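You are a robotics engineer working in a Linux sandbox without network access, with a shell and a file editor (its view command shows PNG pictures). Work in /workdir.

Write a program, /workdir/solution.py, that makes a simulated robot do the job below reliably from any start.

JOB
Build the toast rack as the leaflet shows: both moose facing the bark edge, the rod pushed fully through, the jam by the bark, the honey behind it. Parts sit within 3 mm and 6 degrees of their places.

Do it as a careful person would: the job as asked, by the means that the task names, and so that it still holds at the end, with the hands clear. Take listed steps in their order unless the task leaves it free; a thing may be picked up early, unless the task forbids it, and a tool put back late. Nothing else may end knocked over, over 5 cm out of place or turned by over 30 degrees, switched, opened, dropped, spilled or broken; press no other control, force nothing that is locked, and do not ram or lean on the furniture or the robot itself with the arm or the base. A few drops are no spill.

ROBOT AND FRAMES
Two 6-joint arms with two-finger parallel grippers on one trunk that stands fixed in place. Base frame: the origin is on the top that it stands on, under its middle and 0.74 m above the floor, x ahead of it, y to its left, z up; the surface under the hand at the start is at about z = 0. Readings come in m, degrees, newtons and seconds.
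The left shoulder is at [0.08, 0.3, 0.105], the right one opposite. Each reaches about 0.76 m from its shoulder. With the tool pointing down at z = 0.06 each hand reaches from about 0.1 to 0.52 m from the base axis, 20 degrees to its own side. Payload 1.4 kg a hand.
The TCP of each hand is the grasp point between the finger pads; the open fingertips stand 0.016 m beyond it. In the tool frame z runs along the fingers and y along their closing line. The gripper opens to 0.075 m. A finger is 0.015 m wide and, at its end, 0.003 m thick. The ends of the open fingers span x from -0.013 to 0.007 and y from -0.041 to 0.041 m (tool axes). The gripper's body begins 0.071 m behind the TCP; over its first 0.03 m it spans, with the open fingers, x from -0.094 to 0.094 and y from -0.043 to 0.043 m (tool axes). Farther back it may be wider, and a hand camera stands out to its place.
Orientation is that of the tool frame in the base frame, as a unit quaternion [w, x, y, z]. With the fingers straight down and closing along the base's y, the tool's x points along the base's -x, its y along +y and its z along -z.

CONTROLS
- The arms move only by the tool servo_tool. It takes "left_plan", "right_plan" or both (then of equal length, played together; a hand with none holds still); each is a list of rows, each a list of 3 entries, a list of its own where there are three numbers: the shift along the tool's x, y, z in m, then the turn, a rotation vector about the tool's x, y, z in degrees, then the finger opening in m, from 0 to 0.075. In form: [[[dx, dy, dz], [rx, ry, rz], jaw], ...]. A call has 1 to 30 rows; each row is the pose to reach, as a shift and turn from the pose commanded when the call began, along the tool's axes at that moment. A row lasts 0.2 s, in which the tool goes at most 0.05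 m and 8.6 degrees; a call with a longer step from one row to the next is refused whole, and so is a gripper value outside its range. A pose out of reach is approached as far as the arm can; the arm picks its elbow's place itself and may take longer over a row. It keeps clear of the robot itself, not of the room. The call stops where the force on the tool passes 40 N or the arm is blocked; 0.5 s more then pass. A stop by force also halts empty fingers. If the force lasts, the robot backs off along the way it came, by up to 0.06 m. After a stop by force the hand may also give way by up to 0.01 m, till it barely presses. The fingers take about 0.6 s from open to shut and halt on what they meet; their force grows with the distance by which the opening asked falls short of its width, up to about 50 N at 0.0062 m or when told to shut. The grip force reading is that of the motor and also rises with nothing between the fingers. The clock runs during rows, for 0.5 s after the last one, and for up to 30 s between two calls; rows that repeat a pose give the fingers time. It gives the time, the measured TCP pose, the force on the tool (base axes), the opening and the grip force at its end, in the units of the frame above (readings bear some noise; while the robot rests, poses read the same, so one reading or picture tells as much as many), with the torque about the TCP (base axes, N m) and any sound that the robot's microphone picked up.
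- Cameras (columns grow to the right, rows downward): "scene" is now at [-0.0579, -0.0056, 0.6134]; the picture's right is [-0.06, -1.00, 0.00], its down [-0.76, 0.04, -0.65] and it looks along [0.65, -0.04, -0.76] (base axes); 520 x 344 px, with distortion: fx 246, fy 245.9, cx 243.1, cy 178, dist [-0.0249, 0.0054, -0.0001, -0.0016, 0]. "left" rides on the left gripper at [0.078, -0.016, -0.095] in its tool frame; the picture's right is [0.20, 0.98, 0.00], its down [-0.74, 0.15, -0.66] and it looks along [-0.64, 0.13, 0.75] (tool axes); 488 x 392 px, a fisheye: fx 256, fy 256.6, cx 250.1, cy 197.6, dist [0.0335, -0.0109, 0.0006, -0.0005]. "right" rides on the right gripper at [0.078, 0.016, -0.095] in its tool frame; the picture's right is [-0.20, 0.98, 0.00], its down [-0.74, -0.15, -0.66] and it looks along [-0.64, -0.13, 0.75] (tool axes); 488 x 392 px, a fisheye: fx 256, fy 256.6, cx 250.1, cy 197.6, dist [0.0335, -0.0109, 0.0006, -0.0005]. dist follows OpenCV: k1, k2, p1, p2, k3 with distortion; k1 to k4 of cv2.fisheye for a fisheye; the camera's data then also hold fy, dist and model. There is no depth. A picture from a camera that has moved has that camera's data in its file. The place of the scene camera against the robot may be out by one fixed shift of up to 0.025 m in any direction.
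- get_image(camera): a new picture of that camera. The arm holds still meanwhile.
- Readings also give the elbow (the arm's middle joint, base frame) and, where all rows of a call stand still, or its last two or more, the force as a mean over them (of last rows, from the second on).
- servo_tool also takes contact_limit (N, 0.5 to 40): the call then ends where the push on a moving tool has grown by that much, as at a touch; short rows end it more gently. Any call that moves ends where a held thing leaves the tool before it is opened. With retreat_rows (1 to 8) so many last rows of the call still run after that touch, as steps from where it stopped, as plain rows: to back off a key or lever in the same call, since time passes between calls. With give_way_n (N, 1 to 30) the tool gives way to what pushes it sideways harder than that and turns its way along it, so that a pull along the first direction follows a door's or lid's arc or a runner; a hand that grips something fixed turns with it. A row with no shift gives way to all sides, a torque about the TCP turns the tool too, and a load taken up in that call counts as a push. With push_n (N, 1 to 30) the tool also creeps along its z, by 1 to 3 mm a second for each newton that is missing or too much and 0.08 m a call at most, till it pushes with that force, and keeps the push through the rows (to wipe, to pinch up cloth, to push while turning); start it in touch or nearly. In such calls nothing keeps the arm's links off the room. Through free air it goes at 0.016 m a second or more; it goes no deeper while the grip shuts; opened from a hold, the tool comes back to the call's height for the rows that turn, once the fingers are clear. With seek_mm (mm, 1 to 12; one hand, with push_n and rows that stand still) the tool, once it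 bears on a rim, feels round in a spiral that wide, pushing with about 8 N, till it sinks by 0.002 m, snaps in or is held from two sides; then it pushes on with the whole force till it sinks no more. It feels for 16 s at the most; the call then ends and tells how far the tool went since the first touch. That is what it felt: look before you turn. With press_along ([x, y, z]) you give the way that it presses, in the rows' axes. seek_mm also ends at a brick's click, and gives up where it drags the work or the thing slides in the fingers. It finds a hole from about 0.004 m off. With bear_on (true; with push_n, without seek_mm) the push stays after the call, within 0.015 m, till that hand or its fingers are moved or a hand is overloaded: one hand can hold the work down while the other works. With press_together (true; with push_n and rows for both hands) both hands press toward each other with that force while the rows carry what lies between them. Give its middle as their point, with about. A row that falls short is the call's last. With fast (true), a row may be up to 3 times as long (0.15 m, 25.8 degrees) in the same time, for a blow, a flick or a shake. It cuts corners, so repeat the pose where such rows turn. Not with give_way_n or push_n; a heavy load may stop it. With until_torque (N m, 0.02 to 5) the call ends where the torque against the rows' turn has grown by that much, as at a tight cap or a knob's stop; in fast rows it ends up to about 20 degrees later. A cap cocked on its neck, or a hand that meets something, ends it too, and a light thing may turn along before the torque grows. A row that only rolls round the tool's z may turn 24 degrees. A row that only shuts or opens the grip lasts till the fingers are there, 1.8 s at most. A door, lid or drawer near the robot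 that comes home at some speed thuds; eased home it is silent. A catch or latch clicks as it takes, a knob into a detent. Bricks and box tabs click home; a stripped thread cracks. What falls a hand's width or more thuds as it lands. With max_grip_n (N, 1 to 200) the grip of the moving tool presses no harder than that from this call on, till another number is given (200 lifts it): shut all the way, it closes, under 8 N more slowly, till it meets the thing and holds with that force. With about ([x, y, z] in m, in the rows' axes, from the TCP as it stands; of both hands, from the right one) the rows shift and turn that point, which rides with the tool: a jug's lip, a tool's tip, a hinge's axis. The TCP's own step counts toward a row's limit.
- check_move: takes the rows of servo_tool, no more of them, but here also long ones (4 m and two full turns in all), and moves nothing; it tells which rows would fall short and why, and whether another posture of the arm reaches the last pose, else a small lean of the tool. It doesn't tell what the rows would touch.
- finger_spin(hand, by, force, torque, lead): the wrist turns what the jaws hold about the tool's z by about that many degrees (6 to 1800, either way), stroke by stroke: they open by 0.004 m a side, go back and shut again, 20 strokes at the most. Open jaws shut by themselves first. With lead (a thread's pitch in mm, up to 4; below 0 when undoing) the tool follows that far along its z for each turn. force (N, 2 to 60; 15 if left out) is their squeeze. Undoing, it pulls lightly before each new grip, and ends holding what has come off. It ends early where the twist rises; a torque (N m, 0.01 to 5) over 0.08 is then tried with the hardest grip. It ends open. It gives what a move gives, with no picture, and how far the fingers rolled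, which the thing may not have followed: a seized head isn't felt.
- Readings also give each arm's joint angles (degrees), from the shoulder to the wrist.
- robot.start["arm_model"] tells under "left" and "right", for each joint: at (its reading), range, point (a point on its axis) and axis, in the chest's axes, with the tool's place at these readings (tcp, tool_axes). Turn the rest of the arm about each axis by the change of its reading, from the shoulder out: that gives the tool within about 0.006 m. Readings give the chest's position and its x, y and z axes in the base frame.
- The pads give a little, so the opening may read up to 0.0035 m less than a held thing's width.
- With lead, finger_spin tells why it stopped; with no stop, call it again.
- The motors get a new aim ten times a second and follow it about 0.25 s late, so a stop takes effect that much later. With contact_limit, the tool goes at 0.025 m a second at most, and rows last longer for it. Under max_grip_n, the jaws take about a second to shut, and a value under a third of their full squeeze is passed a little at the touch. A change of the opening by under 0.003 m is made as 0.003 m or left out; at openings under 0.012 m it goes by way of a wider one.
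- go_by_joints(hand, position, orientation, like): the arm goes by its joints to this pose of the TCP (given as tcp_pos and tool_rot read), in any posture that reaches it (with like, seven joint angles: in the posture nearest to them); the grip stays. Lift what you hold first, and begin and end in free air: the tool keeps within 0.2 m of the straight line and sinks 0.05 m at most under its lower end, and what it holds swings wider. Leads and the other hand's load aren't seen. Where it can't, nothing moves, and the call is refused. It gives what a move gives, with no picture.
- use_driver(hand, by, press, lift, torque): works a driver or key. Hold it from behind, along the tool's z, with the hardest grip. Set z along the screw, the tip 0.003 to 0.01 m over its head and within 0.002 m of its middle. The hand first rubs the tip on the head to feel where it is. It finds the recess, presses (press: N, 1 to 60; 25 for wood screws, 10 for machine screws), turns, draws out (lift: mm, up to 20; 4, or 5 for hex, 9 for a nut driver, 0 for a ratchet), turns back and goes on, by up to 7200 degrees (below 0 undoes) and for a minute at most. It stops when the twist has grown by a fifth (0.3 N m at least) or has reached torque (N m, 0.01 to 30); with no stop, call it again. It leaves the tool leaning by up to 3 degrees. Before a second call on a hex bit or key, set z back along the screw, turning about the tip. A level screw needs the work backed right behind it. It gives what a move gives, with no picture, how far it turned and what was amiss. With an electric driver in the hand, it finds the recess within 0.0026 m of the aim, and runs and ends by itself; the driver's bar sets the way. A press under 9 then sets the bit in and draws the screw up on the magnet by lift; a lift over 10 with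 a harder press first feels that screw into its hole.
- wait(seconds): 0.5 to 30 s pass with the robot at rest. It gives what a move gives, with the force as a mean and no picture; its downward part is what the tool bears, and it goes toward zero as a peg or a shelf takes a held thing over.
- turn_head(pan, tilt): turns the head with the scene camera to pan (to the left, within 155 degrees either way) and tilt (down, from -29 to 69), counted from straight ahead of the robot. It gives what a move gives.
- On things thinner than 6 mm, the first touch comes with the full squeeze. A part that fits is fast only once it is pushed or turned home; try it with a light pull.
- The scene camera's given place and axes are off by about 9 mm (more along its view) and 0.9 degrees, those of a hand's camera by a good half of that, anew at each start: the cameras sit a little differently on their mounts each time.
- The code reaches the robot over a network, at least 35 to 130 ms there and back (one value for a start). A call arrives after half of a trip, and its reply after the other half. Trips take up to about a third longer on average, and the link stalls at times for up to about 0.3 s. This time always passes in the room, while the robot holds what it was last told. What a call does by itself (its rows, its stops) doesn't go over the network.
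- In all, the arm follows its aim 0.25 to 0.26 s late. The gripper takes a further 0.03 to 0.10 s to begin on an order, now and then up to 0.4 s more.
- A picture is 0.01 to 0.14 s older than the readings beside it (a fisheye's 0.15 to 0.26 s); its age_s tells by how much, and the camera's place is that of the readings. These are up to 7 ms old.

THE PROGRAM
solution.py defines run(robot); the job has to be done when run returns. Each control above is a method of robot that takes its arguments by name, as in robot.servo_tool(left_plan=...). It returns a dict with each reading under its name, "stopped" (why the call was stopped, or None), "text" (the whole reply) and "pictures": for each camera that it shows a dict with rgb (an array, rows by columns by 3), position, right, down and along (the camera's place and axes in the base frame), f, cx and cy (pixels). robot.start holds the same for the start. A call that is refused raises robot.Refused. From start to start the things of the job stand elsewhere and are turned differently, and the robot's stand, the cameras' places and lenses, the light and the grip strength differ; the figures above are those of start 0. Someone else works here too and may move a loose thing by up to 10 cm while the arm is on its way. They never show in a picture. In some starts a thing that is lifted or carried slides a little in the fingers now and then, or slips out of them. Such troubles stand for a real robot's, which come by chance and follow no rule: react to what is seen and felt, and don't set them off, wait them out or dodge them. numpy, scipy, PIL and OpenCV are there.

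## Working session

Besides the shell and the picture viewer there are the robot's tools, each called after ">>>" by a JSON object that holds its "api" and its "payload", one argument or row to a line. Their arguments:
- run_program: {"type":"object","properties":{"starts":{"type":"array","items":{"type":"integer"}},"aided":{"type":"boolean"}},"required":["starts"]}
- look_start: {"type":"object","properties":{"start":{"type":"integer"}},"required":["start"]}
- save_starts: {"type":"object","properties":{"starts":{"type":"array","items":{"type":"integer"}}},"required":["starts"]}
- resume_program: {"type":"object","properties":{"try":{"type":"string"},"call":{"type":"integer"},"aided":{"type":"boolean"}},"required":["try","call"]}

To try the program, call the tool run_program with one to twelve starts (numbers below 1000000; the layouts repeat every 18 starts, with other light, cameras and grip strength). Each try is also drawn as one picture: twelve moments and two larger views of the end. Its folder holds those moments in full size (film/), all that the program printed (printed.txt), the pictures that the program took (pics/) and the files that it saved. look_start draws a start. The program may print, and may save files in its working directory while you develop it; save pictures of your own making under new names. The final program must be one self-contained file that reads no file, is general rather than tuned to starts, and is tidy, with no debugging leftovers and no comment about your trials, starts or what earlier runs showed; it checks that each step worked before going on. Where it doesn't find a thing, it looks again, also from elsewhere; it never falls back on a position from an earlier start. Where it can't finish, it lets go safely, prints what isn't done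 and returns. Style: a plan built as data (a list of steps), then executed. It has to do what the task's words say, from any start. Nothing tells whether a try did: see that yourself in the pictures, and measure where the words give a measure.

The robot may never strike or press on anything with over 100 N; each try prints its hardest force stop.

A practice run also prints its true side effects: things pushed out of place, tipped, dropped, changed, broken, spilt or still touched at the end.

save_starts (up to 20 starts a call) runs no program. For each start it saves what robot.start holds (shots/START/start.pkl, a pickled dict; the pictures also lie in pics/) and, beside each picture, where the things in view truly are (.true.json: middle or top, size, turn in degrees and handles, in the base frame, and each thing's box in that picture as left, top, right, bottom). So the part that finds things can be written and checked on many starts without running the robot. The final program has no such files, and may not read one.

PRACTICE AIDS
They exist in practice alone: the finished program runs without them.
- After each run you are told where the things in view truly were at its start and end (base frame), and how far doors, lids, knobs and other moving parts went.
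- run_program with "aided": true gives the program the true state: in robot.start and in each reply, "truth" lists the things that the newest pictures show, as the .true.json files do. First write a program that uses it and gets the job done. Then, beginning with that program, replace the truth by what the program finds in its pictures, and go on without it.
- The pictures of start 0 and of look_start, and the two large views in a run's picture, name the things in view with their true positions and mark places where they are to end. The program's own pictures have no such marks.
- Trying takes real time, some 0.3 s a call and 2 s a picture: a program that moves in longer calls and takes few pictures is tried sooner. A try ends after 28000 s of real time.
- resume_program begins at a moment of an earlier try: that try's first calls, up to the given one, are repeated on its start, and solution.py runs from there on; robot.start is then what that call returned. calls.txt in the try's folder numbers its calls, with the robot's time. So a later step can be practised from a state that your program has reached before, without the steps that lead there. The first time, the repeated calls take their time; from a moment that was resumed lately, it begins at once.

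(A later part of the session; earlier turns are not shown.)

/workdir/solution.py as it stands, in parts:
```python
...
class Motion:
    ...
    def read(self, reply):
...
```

```bash
cd /workdir; sed -n 1985,2276p solution.py
```

```text
                best = max(best, (merits.max(), grip), key=lambda entry: entry[0])
        return best

    def choose_handover(self, name, goals):
        """A pose for the hand that holds a thing and a grip for the other, a usual one if there is room for it; or None."""
        turns, usual, spare = KINDS[PARTS[name]]
        taker = 1 - HANDS.index(self.holder(name))
        places, worth = self.prospects(name, goals, np.eye(2)[taker, :, None])
        for grips, merits in ((usual, worth[:, taker].max((0, 1))), (spare[0], spare[0].likes), (usual, usual.likes)):
            around = (turns[:, None] @ grips.poses).reshape(-1, 4, 4)
            found = self.meeting(name, around, np.tile(merits, len(turns)), grips.width, grips.gap)
            if found:
                grip = Grip(HANDS[taker], around[found[1]], grips.width, grips.gap)
                if merits is not grips.likes:
                    grip = self.usual_grip(name, (taker, *divmod(found[1], len(merits))), places, worth)
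                return found[0], grip
        return None

    def meeting(self, name, grips, merits, width, gap):
        """A pose for the hand that holds a thing at which the other reaches one of the grips, and that grip's number."""
        giver, local = self.holder(name), self.belief.things[name].local
        taker = other_hand(giver)
        mine, theirs = hand_balls(giver, leaving_gap(self.gap[giver]))[::2], hand_balls(taker, gap)[::2]
        own = (PARTS[name].distance(apply(grips, theirs[:, :3])) - theirs[:, 3]).min(1)
        theirs = np.r_[theirs, hand_balls(taker, width)[1::2]]
        apart = np.array([gap_between(mine, np.c_[apply(local @ grip, theirs[:, :3]), theirs[:, 3]]) for grip in grips])
        merits = merits * np.clip((apart - 15) / 15, 0, 1) * (own > 2)
        if merits.max() <= 0:
            return None
        poses = frame(Rotation.random(30000, self.rng).as_matrix(), self.rng.uniform((220, -200, 150), (420, 200, 330), (30000, 3)))
        poses = poses[self.leeway(giver, self.arms[giver].joints(poses @ inv(local))) > 8].repeat(20, 0)
        numbers = self.rng.choice(len(grips), len(poses), p=merits ** 2 / (merits ** 2).sum())
        tools = {giver: poses @ inv(local), taker: poses @ grips[numbers]}
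        ends = {hand: [self.arms[hand].joints(tools[hand] @ shift(z=-back)) for back in (0, 50)] for hand in HANDS}
        leeway = np.min([self.leeway(hand, joints) for hand in HANDS for joints in ends[hand]], 0)
        scores = np.minimum(leeway, 20) / 20 * merits[numbers] / merits.max() - poses[:, 2, 3] / 1000
        for k in [k for k in np.argsort(-scores)[:300] if leeway[k] > 6]:
            giving, taking = (np.array([joints[k] for joints in ends[hand]]) for hand in (giver, taker))
            if self.clearance(giver, giving).min() > 20 and self.clearance(taker, taking, gap, [name], giving[:1]).min() > 5:
                return tools[giver][k], numbers[k]
        return None

    def fetch(self, name, goals, grip=None):
        """Gets a thing into a hand with a grip that suits its goals, and gives that grip."""
        for hand in HANDS:
            if self.held[hand] not in (None, name):
                self.put_down(hand)
                self.find_parts()
        for _ in range(8):
            hand = self.holder(name)
            if not hand:
                merit, grip = (1, grip) if grip else self.choose_grip(name, goals)
                if merit <= 0:
                    self.lose(name)
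                    raise Trouble(f"no grip picks the {name} up")
                self.take(name, grip)
            elif not self.grip.place:
                if self.misgrips:
                    self.check_hold(hand)
                handover = self.choose_handover(name, goals)
                if handover:
                    self.hand_over(name, *handover)
                else:
                    self.put_down(hand)
            elif self.grip.place.parent in PACKING:
                self.insert(hand, self.grip.place)
            elif not self.grip.place.parent:
                self.put_down(hand, self.grip.place)
            else:
                return self.grip
            self.find_parts()
            grip = None
        raise Trouble(f"the {name} did not come into a fitting grip")


# ---------------------------------------------------------------- building

# The slants of the views of the rod in front of its hole, and their headings from the block's: first from behind, then over the bark.
ROD_VIEWS = [((20, 48), (150, 235)), ((5, 30), (-55, 30)), ((32, 48), (-55, 30)), ((65, 85), (-55, 30))]


class Builder(Planner):
    """Does the steps of the leaflet; a step that is done already is passed over."""

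    def standing_in(self, slot):
        return [name for name, shape in PARTS.items() if shape is LINE_UP[slot] and self.stands(name, Place("block", SLOTS[slot]))]

    def fit_panel(self, slot):
        """Sets a panel into a slot, counted from the wells; of two alike it takes the one in hand, a fallen one, or the farther one."""
        if self.standing_in(slot):
            return
        goals, fitted = [Place("block", SLOTS[slot])], sum(map(self.standing_in, range(len(SLOTS))), [])
        loose = [name for name, shape in PARTS.items() if shape is LINE_UP[slot] and name not in fitted]
        loose.sort(key=lambda name: (self.belief.things[name].parent in PACKING, -norm(self.offset(name, Place("block", SLOTS[3]))[:3])))
        name, grip = next(filter(self.holder, loose), None), None
        if not name:
            options = [(name, *self.choose_grip(name, goals)) for name in loose]
            name, merit, grip = max(options, key=lambda option: min(option[1], 0.35) + (option[1] > 0 and not self.belief.things[option[0]].parent))
            grip = grip if merit > 0 else None
        grip = self.fetch(name, goals, grip)
        self.insert(grip.hand, grip.place)

    def fit_jar(self, name):
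        if not self.stands(name, well_of(name)):
            grip = self.fetch(name, [well_of(name)])
            self.insert(grip.hand, grip.place)

    def rod_depth(self):
        return self.offset("rod", rod_at(0))[2]

    def rod_in_holes(self):
        """Tells whether the rod lies in the line of the holes, with its point past the first."""
        ends = apply(inv(self.pose_at(ROD_HOME)) @ self.belief.pose("rod"), [(0, 0, 0), (0, 0, ROD_LENGTH)])
        return self.rod_depth() > 0 and norm(ends[:, :2], axis=1).max() < 5

    def thread_rod(self):
        """Takes the rod by its knob and feeds it through the holes until the panels carry it."""
        if self.rod_in_holes() and not self.holder("rod"):
            return
        belief, grip = self.belief, self.fetch("rod", [rod_at(-15), rod_at(115)])
        hand, other, roll = grip.hand, other_hand(grip.hand), inv(rod_at(-15).local) @ grip.place.local
        aim = lambda depth: self.pose_at(rod_at(depth)) @ roll
        tool = lambda depth: self.carrying(hand, aim(depth))
        ends = self.standing_in(len(SLOTS) - 1) + self.standing_in(0)
        rack = ["block", ends[0]]
        for insist in (True, False):
            self.make_way(hand)
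            self.travel(hand, self.way_out(hand, tool(-25)))
            self.look(hand, "rod")
            self.doubt_hold(hand, 2)
            self.slide(hand, tool(-20), speed=40)
            target, yaw = aim(ROD_LENGTH - 40)[:3, 3], yaw_of(belief.pose("block"))
            self.stroke, seen = self.arms[hand].joints(np.array([tool(-5)])), []
            for slant, heading in ROD_VIEWS:
                for _ in self.views(other, target, 1, distance=(180, 330), slant=slant, heading=np.add(heading, yaw)):
                    seen += self.look(other, *rack, "rod")
            self.stroke = []
            if not insist or seen.count("rod") > 1 and ends[0] in seen:
                break
            self.expect(ends[0])
            self.check_hold(hand)
        for _ in range(7):
            self.slide(hand, tool(-6), speed=20, contact_limit=10)
            self.look(other, *rack, "rod")
            miss = to_twist(inv(aim(ROD_LENGTH - 6)) @ belief.pose("rod") @ shift(z=ROD_LENGTH))
            if within(miss, (1.2, 1.2, 4), (0.8, 0.8, 10)):
                break
        for depth in (20, 50, 82, 115):
            self.make_way(hand)
            self.slide(hand, tool(depth), speed=20, contact_limit=10)
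            self.look(hand, "block")
            shoved = aim(0)[:3, 2] @ self.reply[hand + "_ft_force"] < -3.5 and not all(map(self.confirm, ends))
            if shoved or self.rod_depth() < depth - 6:
                self.missing.update(self.standing_in(len(SLOTS) - 1 - int(np.clip(round(self.rod_depth() / PITCH), 0, 4))))
                self.missing.update(["block", *ends] * shoved)
                self.make_way(hand)
                self.slide(hand, tool(-20), speed=30)
                self.doubt_hold(hand, 3)
                belief.loosen("block", 2 * JOLT)
                raise Trouble("the rod caught on a panel")
        self.make_way(hand)
        belief.put("rod", "block", rod_at(self.rod_depth()).local, spread((0.7, 0.7, 2), (0.7, 0.7, 0.1)))
        self.release(hand)
        seen = self.look(hand, "rod")
        if not seen:
            self.locate("rod")
        if not self.rod_in_holes():
            raise Trouble("the rod missed the holes")

    def push_rod(self):
        """Pushes the knob home with shut fingers, and measures from the side what is left."""
        belief, tips, extra = self.belief, hand_balls("left", 0), 6.0
        side, lean = combinations((0, 90, 180, 270), range(5, 55, 5))
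        poses = turn("y", 90 - lean) @ turn("z", side) @ shift(z=-12)
        points = apply(poses, tips[tips[:, 3] == 0, :3])
        lead = np.where(norm(points[..., :2], axis=-1) < 9, points[..., 2], -99).max(1)
        pushes = Grips(shift(z=-KNOB_LENGTH - lead - 8) @ poses, 1 - np.abs(lean - 30) / 200, 0.0, 0.0)
        for _ in range(4):
            if self.rod_depth() > ROD_LENGTH - 1.6:
                return
            merits = self.rate("rod", [self.pose_at(rod_at(depth)) for depth in (self.rod_depth(), ROD_LENGTH + 8)], pushes, 0.0) * pushes.likes
            if merits.max() <= 0:
                raise Trouble("no hand reaches the knob")
            which, roll, number = best_of(merits)
            hand, tool = HANDS[which], lambda depth: self.pose_at(rod_at(depth)) @ AROUND[roll] @ pushes.poses[number]
            self.make_way(hand)
            self.travel(hand, self.way_out(hand, tool(self.rod_depth()), 0.0), 0.0)
            self.look(hand, "block", "rod")
            self.slide(hand, tool(self.rod_depth()), speed=40)
            self.look(hand, "block")
            self.slide(hand, tool(self.rod_depth() + 4), tool(ROD_LENGTH + 8 + extra), speed=20, contact_limit=10)
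            self.slide(hand, tool(ROD_LENGTH - 8), speed=40)
            self.withdraw(hand)
            belief.loosen("block", JOLT)
            belief.put("rod", "block", ROD_HOME.local, spread((0.7, 0.7, 4), (0.5, 0.5, 0.1)))
            yaw, seen = yaw_of(belief.pose("block")), []
            for _ in self.views(hand, self.pose_at(ROD_HOME)[:3, 3], 2, distance=(130, 260), slant=(20, 70), heading=(yaw, yaw + 45)):
                seen += self.look(hand, "block", "rod")
            if "rod" not in seen:
                self.expect("rod")
            belief.things["rod"].local = belief.things["rod"].local @ shift(z=min(ROD_LENGTH - self.rod_depth(), 0))
            extra += np.clip(ROD_LENGTH - self.rod_depth() - 0.6, 0, 2.5)
        if self.rod_depth() < ROD_LENGTH - 2.5:
            raise Trouble("the rod stands out")

    def inspect(self):
        """Looks the finished rack over from several sides."""
        target, seen = self.belief.middle("block") + (0, 0, 40), []
        for name in PARTS:
            self.belief.loosen(name, spread(0.7, (1, 1, 0.5)))
        for hand in HANDS:
            for _ in self.views(hand, target, 2, distance=(200, 340), slant=(25, 65)):
                seen += self.snap(hand, "block", *PARTS)
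        for name in PARTS:
            if name not in seen and PARTS[name] not in LINE_UP[1:-1]:
                self.expect(name)
        if not (all(map(self.standing_in, range(len(SLOTS)))) and all(self.stands(name, well_of(name)) for name in JARS)
                and self.stands("rod", ROD_HOME)):
            raise Trouble("a part is off its place")

    def clear_hands(self):
        for hand in HANDS:
            if not self.parked[hand]:
                self.withdraw(hand)
                self.stand_by(hand)

    def recover(self, trouble):
        """Draws both hands out of any tight spot after a step has failed, and gives up a grip that led nowhere."""
        self.stroke = []
        for hand in self.calibrated:
            with suppress(NoWay):
                self.withdraw(hand)
        if self.grip and isinstance(trouble, NoWay):
            self.grip = self.grip._replace(place=None)
            for hand in (*HANDS, HANDS[0]):
                with suppress(NoWay):
                    self.stand_by(hand)

    def give_up(self):
        """Sets down whatever is held and takes the hands away."""
        for hand in HANDS * 3:
            with suppress(Trouble, self.robot.Refused):
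                if self.held[hand]:
                    self.put_down(hand)
        with suppress(Trouble, self.robot.Refused):
            self.clear_hands()


# ---------------------------------------------------------------- the plan

Step = namedtuple("Step", "words action arguments")

PLAN = [
    Step("find the block", Builder.prepare, ()),
    Step("find the parts", Builder.find_parts, ()),
    Step("set a moose into slot 1, facing the bark", Builder.fit_panel, (0,)),
    Step("set a small fir into slot 2", Builder.fit_panel, (1,)),
    Step("set a small fir into slot 6", Builder.fit_panel, (5,)),
    Step("set a medium fir into slot 3", Builder.fit_panel, (2,)),
    Step("set a medium fir into slot 5", Builder.fit_panel, (4,)),
    Step("set the tall fir into slot 4", Builder.fit_panel, (3,)),
    Step("set a moose into slot 7, facing the bark", Builder.fit_panel, (6,)),
    Step("thread the rod through the panels", Builder.thread_rod, ()),
    Step("push the rod home", Builder.push_rod, ()),
    Step("set the jam into the well by the bark", Builder.fit_jar, ("jam",)),
    Step("set the honey into the well behind it", Builder.fit_jar, ("honey",)),
    Step("look the rack over", Builder.inspect, ()),
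    Step("take the hands away", Builder.clear_hands, ()),
]

# The work is given up after so many setbacks in all, or of one kind.
SETBACKS, REPEATS = 18, 6


def run(robot):
    """Works through the plan, and through it again after each setback."""
    builder, reached, setback, counts = Builder(robot), 0, None, Counter()
    while sum(counts.values()) < SETBACKS and counts[str(setback)] < REPEATS:
        try:
            if setback:
                builder.recover(setback)
            for number, step in enumerate(PLAN):
                reached = number if number > 1 or reached < 2 else reached
                step.action(builder, *step.arguments)
            print("The toast rack is built.")
            return
        except (Trouble, robot.Refused, LookupError, ValueError) as trouble:
            setback = trouble
            counts[str(trouble)] += 1
            print(f"Setback at '{PLAN[reached].words}': {trouble}")
    builder.give_up()
    print("Not done:", "; ".join(step.words for step in PLAN[reached:]))
```

>>> {"api": "run_program", "payload": {
  "starts": [224,225,226,227,228,229]
}}

```text
start 224: the program ran to its end; ended at 656 s after 420 calls; force stops 0; side effects: none; picture: runs/048_start224/film.png
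truly, at the start (base frame, m): slotted maple block middle [0.347, 0.022, 0.017], turned -93.0 degrees; moose end panel middle [0.34, 0.348, 0.065], turned -90.0 degrees; small fir divider middle [0.323, -0.201, 0.058], turned -86.0 degrees; medium fir divider middle [0.408, -0.195, 0.068], turned -86.0 degrees; tall fir divider middle [0.425, 0.232, 0.078], turned -90.0 degrees; medium fir divider middle [0.415, -0.311, 0.068], turned -86.0 degrees; small fir divider middle [0.331, -0.316, 0.058], turned -86.0 degrees; moose end panel middle [0.34, 0.232, 0.065], turned -90.0 degrees; brass tie rod middle [0.228, -0.265, 0.027], turned -86.0 degrees; mini jam jar middle [0.184, 0.28, 0.025], turned 73.0 degrees; mini honey jar middle [0.17, 0.143, 0.025], turned 77.0 degrees; moose parts board middle [0.335, 0.29, 0.013], turned -90.0 degrees; fir parts board middle [0.322, -0.259, 0.014], turned -86.0 degrees; leaflet middle [0.598, 0.026, 0.133], turned -87.0 degrees; cracker pack middle [0.28, -0.637, 0.011], turned -88.0 degrees; marshmallow pack middle [0.18, -0.653, 0.012], turned -94.0 degrees
truly, at the end (base frame, m): slotted maple block middle [0.347, 0.022, 0.017], turned -93.0 degrees; moose end panel middle [0.351, 0.064, 0.073], turned -3.0 degrees; small fir divider middle [0.342, -0.065, 0.066], turned 177.0 degrees; medium fir divider middle [0.344, -0.039, 0.076], turned 177.0 degrees; tall fir divider middle [0.346, -0.013, 0.086], turned 177.0 degrees; medium fir divider middle [0.347, 0.013, 0.076], turned -3.0 degrees; small fir divider middle [0.349, 0.039, 0.066], turned -3.0 degrees; moose end panel middle [0.341, -0.091, 0.073], turned -3.0 degrees; brass tie rod middle [0.345, -0.019, 0.044], turned -93.0 degrees; mini jam jar middle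 [0.324, 0.12, 0.045], turned 168.0 degrees; mini honey jar middle [0.383, 0.118, 0.045], turned 162.0 degrees; fir parts board middle [0.322, -0.259, 0.014], turned -86.0 degrees; moose parts board middle [0.335, 0.29, 0.013], turned -90.0 degrees; cracker pack middle [0.28, -0.637, 0.011], turned -88.0 degrees; marshmallow pack middle [0.18, -0.653, 0.012], turned -94.0 degrees; milk chocolate middle [0.095, -0.655, 0.008], turned -87.0 degrees
The toast rack is built.

start 225: the program ran to its end; ended at 730 s after 464 calls; force stops 0; side effects: none; picture: runs/048_start225/film.png
truly, at the start (base frame, m): slotted maple block middle [0.339, 0.203, 0.017], turned -97.0 degrees; moose end panel middle [0.327, 0.557, 0.065], turned -93.0 degrees; small fir divider middle [0.355, -0.02, 0.058], turned -92.0 degrees; medium fir divider middle [0.44, -0.023, 0.068], turned -92.0 degrees; tall fir divider middle [0.405, 0.436, 0.078], turned -93.0 degrees; medium fir divider middle [0.436, -0.139, 0.068], turned -92.0 degrees; small fir divider middle [0.351, -0.135, 0.058], turned -92.0 degrees; moose end panel middle [0.32, 0.441, 0.065], turned -93.0 degrees; brass tie rod middle [0.254, -0.073, 0.027], turned -92.0 degrees; mini jam jar middle [0.195, 0.64, 0.029], turned -146.0 degrees; mini honey jar middle [0.202, 0.415, 0.035], turned 132.0 degrees; moose parts board middle [0.319, 0.499, 0.013], turned -93.0 degrees; cracker pack middle [0.28, -0.437, 0.011], turned -88.0 degrees; fir parts board middle [0.348, -0.077, 0.014], turned -92.0 degrees; marshmallow pack middle [0.18, -0.453, 0.012], turned -94.0 degrees; brown pizza box left lid wing middle [0.383, -0.562, 0.002], turned to 0.0 degrees (shut 90.0, open 0.0)
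truly, at the end (base frame, m): slotted maple block middle [0.339, 0.203, 0.017], turned -97.0 degrees; moose end panel middle [0.326, 0.091, 0.073], turned -7.0 degrees; small fir divider middle [0.342, 0.219, 0.066], turned -7.0 degrees; medium fir divider middle [0.339, 0.194, 0.076], turned -7.0 degrees; tall fir divider middle [0.336, 0.168, 0.086], turned 173.0 degrees; medium fir divider middle [0.332, 0.142, 0.076], turned -7.0 degrees; small fir divider middle [0.329, 0.116, 0.066], turned -7.0 degrees; moose end panel middle [0.345, 0.245, 0.073], turned -8.0 degrees; brass tie rod middle [0.335, 0.162, 0.044], turned -97.0 degrees; mini jam jar middle [0.323, 0.303, 0.045], turned -154.0 degrees; mini honey jar middle [0.381, 0.297, 0.045], turned 124.0 degrees; cracker pack middle [0.28, -0.437, 0.011], turned -88.0 degrees; marshmallow pack middle [0.18, -0.453, 0.012], turned -94.0 degrees; moose parts board middle [0.319, 0.499, 0.013], turned -93.0 degrees; brown pizza box left back ear middle [0.276, -0.552, 0.002], turned to 0.0 degrees (shut 90.0, open 0.0); milk chocolate middle [0.095, -0.455, 0.008], turned -87.0 degrees
truly, parts that move: brown pizza box left lid wing turns from 90 (shut) to 0 (open) degrees: 0 at the start, 0 to 0 on the way, 0 at the end; brown pizza box lid turns from 90 (shut) to 0 (open) degrees: 0 at the start, 0 to 0 on the way, 0 at the end; brown pizza box left back ear turns from 90 (shut) to 0 (open) degrees: 0 at the start, 0 to 0 on the way, 0 at the end; brown pizza box left side turns from 90 (shut) to 0 (open) degrees: 0 at the start, 0 to 0 on the way, 0 at the end; brown pizza box back wall turns from 90 (shut) to 0 (open) degrees: -0 at the start, -0 to -0 on the way, -0 at the end; brown pizza box left front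 ear turns from 90 (shut) to 0 (open) degrees: -0 at the start, -0 to -0 on the way, -0 at the end
The toast rack is built.

start 226: the program ran to its end; ended at 825 s after 515 calls; force stops 0; side effects: none; picture: runs/048_start226/film.png
truly, at the start (base frame, m): slotted maple block middle [0.343, 0.008, 0.017], turned -72.0 degrees; moose end panel middle [0.357, 0.348, 0.065], turned -91.0 degrees; small fir divider middle [0.353, -0.216, 0.058], turned -88.0 degrees; medium fir divider middle [0.438, -0.213, 0.068], turned -88.0 degrees; tall fir divider middle [0.439, 0.23, 0.078], turned -91.0 degrees; medium fir divider middle [0.442, -0.329, 0.068], turned -88.0 degrees; small fir divider middle [0.358, -0.332, 0.058], turned -88.0 degrees; moose end panel middle [0.354, 0.232, 0.065], turned -91.0 degrees; brass tie rod middle [0.256, -0.278, 0.027], turned -88.0 degrees; mini jam jar middle [0.157, 0.266, 0.025], turned -161.0 degrees; mini honey jar middle [0.273, 0.407, 0.035], turned -129.0 degrees; fir parts board middle [0.35, -0.274, 0.014], turned -88.0 degrees; moose parts board middle [0.351, 0.291, 0.013], turned -91.0 degrees; leaflet middle [0.599, 0.009, 0.133], turned -88.0 degrees; cracker pack middle [0.28, -0.637, 0.011], turned -88.0 degrees
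truly, at the end (base frame, m): slotted maple block middle [0.343, 0.008, 0.017], turned -72.0 degrees; moose end panel middle [0.331, 0.048, 0.073], turned 18.0 degrees; small fir divider middle [0.371, -0.075, 0.066], turned -162.0 degrees; medium fir divider middle [0.363, -0.05, 0.076], turned -162.0 degrees; tall fir divider middle [0.355, -0.025, 0.086], turned -162.0 degrees; medium fir divider middle [0.347, -0.001, 0.076], turned 18.0 degrees; small fir divider middle [0.339, 0.024, 0.066], turned 17.0 degrees; moose end panel middle [0.379, -0.1, 0.073], turned 18.0 degrees; brass tie rod middle [0.356, -0.031, 0.044], turned -72.0 degrees; mini jam jar middle [0.286, 0.092, 0.045], turned -124.0 degrees; mini honey jar middle [0.342, 0.109, 0.045], turned -132.0 degrees; moose parts board middle [0.351, 0.291, 0.013], turned -91.0 degrees; fir parts board middle [0.35, -0.274, 0.014], turned -88.0 degrees; cracker pack middle [0.28, -0.637, 0.011], turned -88.0 degrees; marshmallow pack middle [0.18, -0.653, 0.012], turned -94.0 degrees; milk chocolate middle [0.095, -0.655, 0.008], turned -87.0 degrees
truly, parts that move: brown pizza box left back ear turns from 90 (shut) to 0 (open) degrees: 0 at the start, 0 to 0 on the way, 0 at the end; brown pizza box left lid wing turns from 90 (shut) to 0 (open) degrees: 0 at the start, 0 to 0 on the way, 0 at the end
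The toast rack is built.

start 227: the program ran to its end; ended at 712 s after 470 calls; force stops 0; side effects: none; picture: runs/048_start227/film.png
truly, at the start (base frame, m): slotted maple block middle [0.315, 0.115, 0.017], turned -90.0 degrees; moose end panel middle [0.33, 0.454, 0.065], turned -89.0 degrees; small fir divider middle [0.332, -0.11, 0.058], turned -83.0 degrees; medium fir divider middle [0.416, -0.1, 0.068], turned -83.0 degrees; tall fir divider middle [0.417, 0.34, 0.078], turned -89.0 degrees; medium fir divider middle [0.43, -0.215, 0.068], turned -83.0 degrees; small fir divider middle [0.346, -0.225, 0.058], turned -83.0 degrees; moose end panel middle [0.332, 0.338, 0.065], turned -89.0 degrees; brass tie rod middle [0.24, -0.179, 0.027], turned -83.0 degrees; mini jam jar middle [0.212, 0.242, 0.025], turned 87.0 degrees; mini honey jar middle [0.474, 0.379, 0.029], turned 134.0 degrees; moose parts board middle [0.326, 0.396, 0.013], turned -89.0 degrees; fir parts board middle [0.334, -0.168, 0.014], turned -83.0 degrees; cracker pack middle [0.28, -0.537, 0.011], turned -88.0 degrees; marshmallow pack middle [0.18, -0.553, 0.012], turned -94.0 degrees; brown pizza box left lid wing middle [0.383, -0.662, 0.002], turned to 0.0 degrees (shut 90.0, open 0.0)
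truly, at the end (base frame, m): slotted maple block middle [0.315, 0.115, 0.017], turned -90.0 degrees; moose end panel middle [0.315, 0.002, 0.073], turned 0.0 degrees; small fir divider middle [0.316, 0.131, 0.066], turned -1.0 degrees; medium fir divider middle [0.316, 0.106, 0.076], turned 0.0 degrees; tall fir divider middle [0.316, 0.08, 0.086], turned 180.0 degrees; medium fir divider middle [0.315, 0.054, 0.076], turned 0.0 degrees; small fir divider middle [0.315, 0.028, 0.066], turned 180.0 degrees; moose end panel middle [0.316, 0.158, 0.073], turned 0.0 degrees; brass tie rod middle [0.315, 0.074, 0.044], turned -91.0 degrees; mini jam jar middle [0.288, 0.212, 0.045], turned 127.0 degrees; mini honey jar middle [0.347, 0.211, 0.045], turned 106.0 degrees; moose parts board middle [0.326, 0.396, 0.013], turned -89.0 degrees; cracker pack middle [0.28, -0.537, 0.011], turned -88.0 degrees; marshmallow pack middle [0.18, -0.553, 0.012], turned -94.0 degrees; fir parts board middle [0.334, -0.168, 0.014], turned -83.0 degrees; milk chocolate middle [0.095, -0.555, 0.008], turned -87.0 degrees
truly, parts that move: brown pizza box left lid wing turns from 90 (shut) to 0 (open) degrees: 0 at the start, 0 to 0 on the way, 0 at the end
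The toast rack is built.

start 228: the program ran to its end; ended at 669 s after 413 calls; force stops 0; side effects: none; picture: runs/048_start228/film.png
truly, at the start (base frame, m): slotted maple block middle [0.336, 0.046, 0.017], turned -94.0 degrees; moose end panel middle [0.34, 0.398, 0.065], turned -90.0 degrees; small fir divider middle [0.34, -0.164, 0.058], turned -90.0 degrees; medium fir divider middle [0.425, -0.164, 0.068], turned -90.0 degrees; tall fir divider middle [0.425, 0.282, 0.078], turned -90.0 degrees; medium fir divider middle [0.425, -0.28, 0.068], turned -90.0 degrees; small fir divider middle [0.34, -0.28, 0.058], turned -90.0 degrees; moose end panel middle [0.34, 0.282, 0.065], turned -90.0 degrees; brass tie rod middle [0.241, -0.222, 0.027], turned -90.0 degrees; mini jam jar middle [0.146, 0.177, 0.025], turned 58.0 degrees; mini honey jar middle [0.46, 0.187, 0.025], turned 160.0 degrees; moose parts board middle [0.335, 0.34, 0.013], turned -90.0 degrees; fir parts board middle [0.335, -0.222, 0.014], turned -90.0 degrees; leaflet middle [0.615, 0.052, 0.133], turned -92.0 degrees; cracker pack middle [0.28, -0.587, 0.011], turned -88.0 degrees; brown pizza box left lid wing middle [0.383, -0.712, 0.002], turned to 0.0 degrees (shut 90.0, open 0.0)
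truly, at the end (base frame, m): slotted maple block middle [0.336, 0.046, 0.017], turned -94.0 degrees; moose end panel middle [0.34, 0.088, 0.073], turned -4.0 degrees; small fir divider middle [0.331, -0.041, 0.066], turned 176.0 degrees; medium fir divider middle [0.333, -0.015, 0.076], turned 176.0 degrees; tall fir divider middle [0.335, 0.011, 0.086], turned -4.0 degrees; medium fir divider middle [0.337, 0.037, 0.076], turned 176.0 degrees; small fir divider middle [0.338, 0.063, 0.066], turned 176.0 degrees; moose end panel middle [0.329, -0.067, 0.073], turned -4.0 degrees; brass tie rod middle [0.334, 0.005, 0.044], turned -95.0 degrees; mini jam jar middle [0.315, 0.145, 0.045], turned 113.0 degrees; mini honey jar middle [0.372, 0.141, 0.045], turned -84.0 degrees; moose parts board middle [0.335, 0.34, 0.013], turned -90.0 degrees; fir parts board middle [0.335, -0.222, 0.014], turned -90.0 degrees; cracker pack middle [0.28, -0.587, 0.011], turned -88.0 degrees; marshmallow pack middle [0.18, -0.603, 0.012], turned -94.0 degrees; milk chocolate middle [0.095, -0.605, 0.008], turned -87.0 degrees
truly, parts that move: brown pizza box left lid wing turns from 90 (shut) to 0 (open) degrees: 0 at the start, 0 to 0 on the way, 0 at the end; brown pizza box left side turns from 90 (shut) to 0 (open) degrees: 0 at the start, 0 to 0 on the way, 0 at the end; brown pizza box left back ear turns from 90 (shut) to 0 (open) degrees: 0 at the start, 0 to 0 on the way, 0 at the end
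The toast rack is built.

start 229: the program ran to its end; ended at 701 s after 456 calls; force stops 0; side effects: none; picture: runs/048_start229/film.png
truly, at the start (base frame, m): slotted maple block middle [0.332, 0.011, 0.017], turned -64.0 degrees; moose end panel middle [0.34, 0.351, 0.065], turned -90.0 degrees; small fir divider middle [0.33, -0.216, 0.058], turned -86.0 degrees; medium fir divider middle [0.415, -0.21, 0.068], turned -86.0 degrees; tall fir divider middle [0.426, 0.235, 0.078], turned -90.0 degrees; medium fir divider middle [0.422, -0.326, 0.068], turned -86.0 degrees; small fir divider middle [0.337, -0.331, 0.058], turned -86.0 degrees; moose end panel middle [0.341, 0.235, 0.065], turned -90.0 degrees; brass tie rod middle [0.235, -0.28, 0.027], turned -86.0 degrees; mini jam jar middle [0.264, 0.204, 0.035], turned -145.0 degrees; mini honey jar middle [0.383, 0.31, 0.035], turned -177.0 degrees; moose parts board middle [0.336, 0.293, 0.013], turned -90.0 degrees; fir parts board middle [0.329, -0.274, 0.014], turned -86.0 degrees; leaflet middle [0.6, 0.004, 0.133], turned -95.0 degrees; cracker pack middle [0.28, -0.637, 0.011], turned -88.0 degrees; marshmallow pack middle [0.18, -0.653, 0.012], turned -94.0 degrees
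truly, at the end (base frame, m): slotted maple block middle [0.332, 0.011, 0.017], turned -64.0 degrees; moose end panel middle [0.314, 0.05, 0.073], turned 26.0 degrees; small fir divider middle [0.371, -0.066, 0.066], turned -154.0 degrees; medium fir divider middle [0.36, -0.043, 0.076], turned -154.0 degrees; tall fir divider middle [0.349, -0.02, 0.086], turned -154.0 degrees; medium fir divider middle [0.337, 0.004, 0.076], turned 26.0 degrees; small fir divider middle [0.326, 0.026, 0.066], turned 26.0 degrees; moose end panel middle [0.382, -0.09, 0.073], turned 26.0 degrees; brass tie rod middle [0.35, -0.025, 0.044], turned -65.0 degrees; mini jam jar middle [0.264, 0.086, 0.045], turned -110.0 degrees; mini honey jar middle [0.317, 0.112, 0.045], turned 128.0 degrees; fir parts board middle [0.329, -0.274, 0.014], turned -86.0 degrees; moose parts board middle [0.336, 0.293, 0.013], turned -90.0 degrees; cracker pack middle [0.28, -0.637, 0.011], turned -88.0 degrees; marshmallow pack middle [0.18, -0.653, 0.012], turned -94.0 degrees; milk chocolate middle [0.095, -0.655, 0.008], turned -87.0 degrees
The toast rack is built.
```

```bash
cd /workdir; python - <<'EOF'
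import re
s=open('judge.py').read()
new='''D={
224:"347 22 -93|351 64 73 -3,342 -65 66 177,344 -39 76 177,346 -13 86 177,347 13 76 -3,349 39 66 -3,341 -91 73 -3|345 -19 44|324 120 45|383 118 45",
225:"339 203 -97|326 91 73 -7,342 219 66 -7,339 194 76 -7,336 168 86 173,332 142 76 -7,329 116 66 -7,345 245 73 -8|335 162 44|323 303 45|381 297 45",
226:"343 8 -72|331 48 73 18,371 -75 66 -162,363 -50 76 -162,355 -25 86 -162,347 -1 76 18,339 24 66 17,379 -100 73 18|356 -31 44|286 92 45|342 109 45",
227:"315 115 -90|315 2 73 0,316 131 66 -1,316 106 76 0,316 80 86 180,315 54 76 0,315 28 66 180,316 158 73 0|315 74 44|288 212 45|347 211 45",
228:"336 46 -94|340 88 73 -4,331 -41 66 176,333 -15 76 176,335 11 86 -4,337 37 76 176,338 63 66 176,329 -67 73 -4|334 5 44|315 145 45|372 141 45",
229:"332 11 -64|314 50 73 26,371 -66 66 -154,360 -43 76 -154,349 -20 86 -154,337 4 76 26,326 26 66 26,382 -90 73 26|350 -25 44|264 86 45|317 112 45",
}
'''
s=re.sub(r'D=\{.*?\n\}\n',lambda m:new,s,flags=re.S)
open('judge.py','w').write(s)
EOF
python judge.py; cmp solution.py final_v4.py && echo same; cat runs/04[678]_start*/printed.txt | sort | uniq -c
```

```text
224 panel err 1.5 moose yaw [np.float64(0.0), np.float64(0.0)] rod [  0.1 -41.   44. ] jam [-28.1  96.7  45. ] honey [30.9 97.8 45. ]
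225 panel err 0.8 moose yaw [np.float64(-1.0), np.float64(0.0)] rod [  1.  -41.2  44. ] jam [-28.1  97.3  45. ] honey [30.2 98.4 45. ]
226 panel err 0.8 moose yaw [np.float64(0.0), np.float64(0.0)] rod [  0.3 -41.1  44. ] jam [-28.3  97.5  45. ] honey [30.3 96.4 45. ]
227 panel err 1.1 moose yaw [np.float64(0.0), np.float64(0.0)] rod [  0. -41.  44.] jam [-27.  97.  45.] honey [32. 96. 45.]
228 panel err 0.9 moose yaw [np.float64(0.0), np.float64(0.0)] rod [  0.9 -41.   44. ] jam [-27.9  97.3  45. ] honey [29.3 97.3 45. ]
229 panel err 1.2 moose yaw [np.float64(0.0), np.float64(0.0)] rod [  0.4 -40.2  44. ] jam [-28.2  97.2  45. ] honey [30.8 97.4 45. ]
same
      1 Setback at 'set the honey into the well behind it': the honey was not where it had been
      2 Setback at 'set the jam into the well by the bark': the jam was not where it had been
      2 Setback at 'thread the rod through the panels': the rod slipped out of the right hand
     18 The toast rack is built.
```

View /workdir/runs/048_start229/film.png

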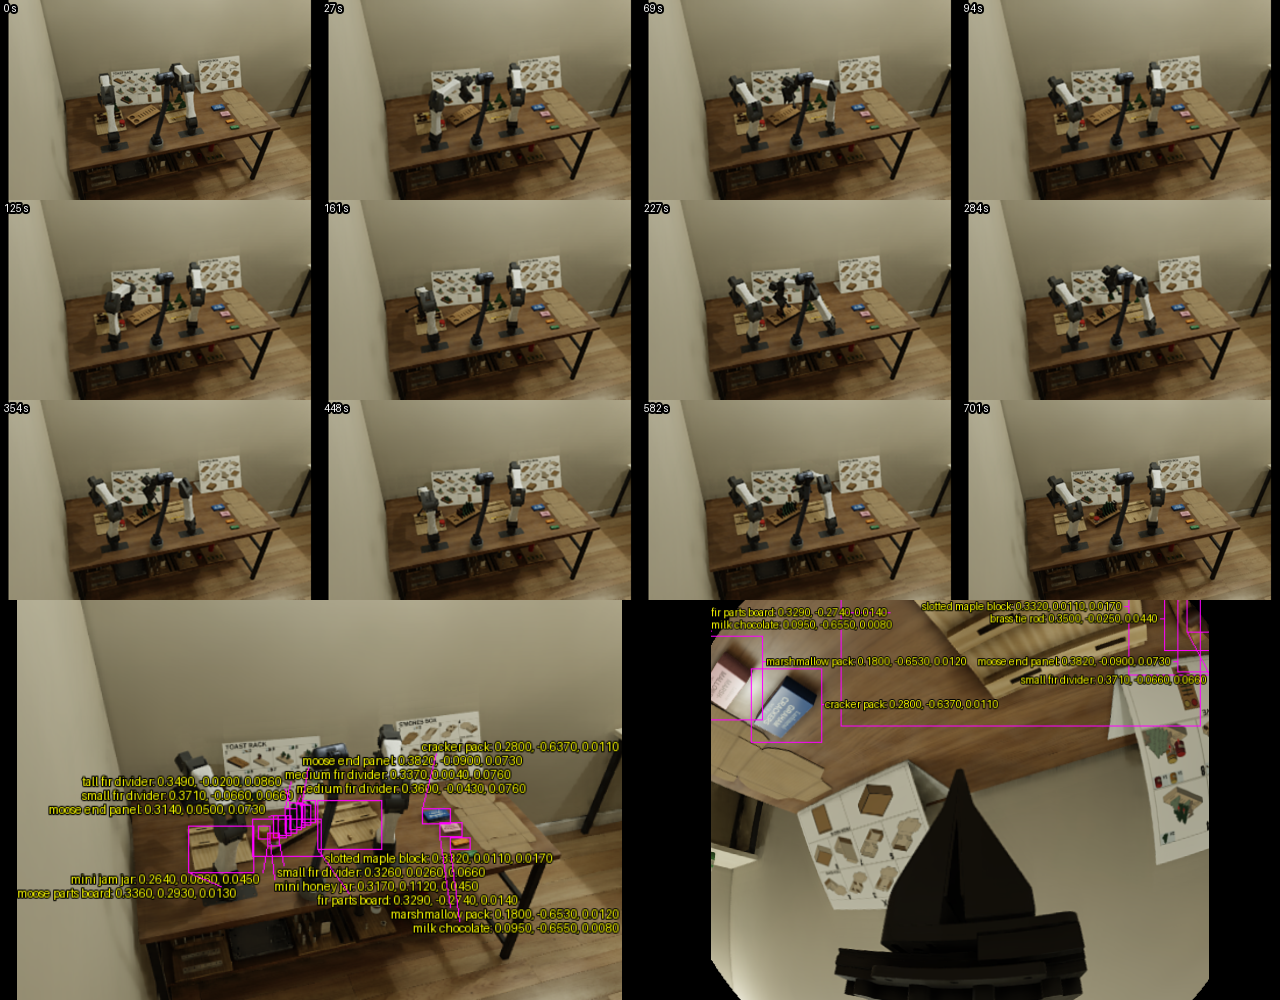

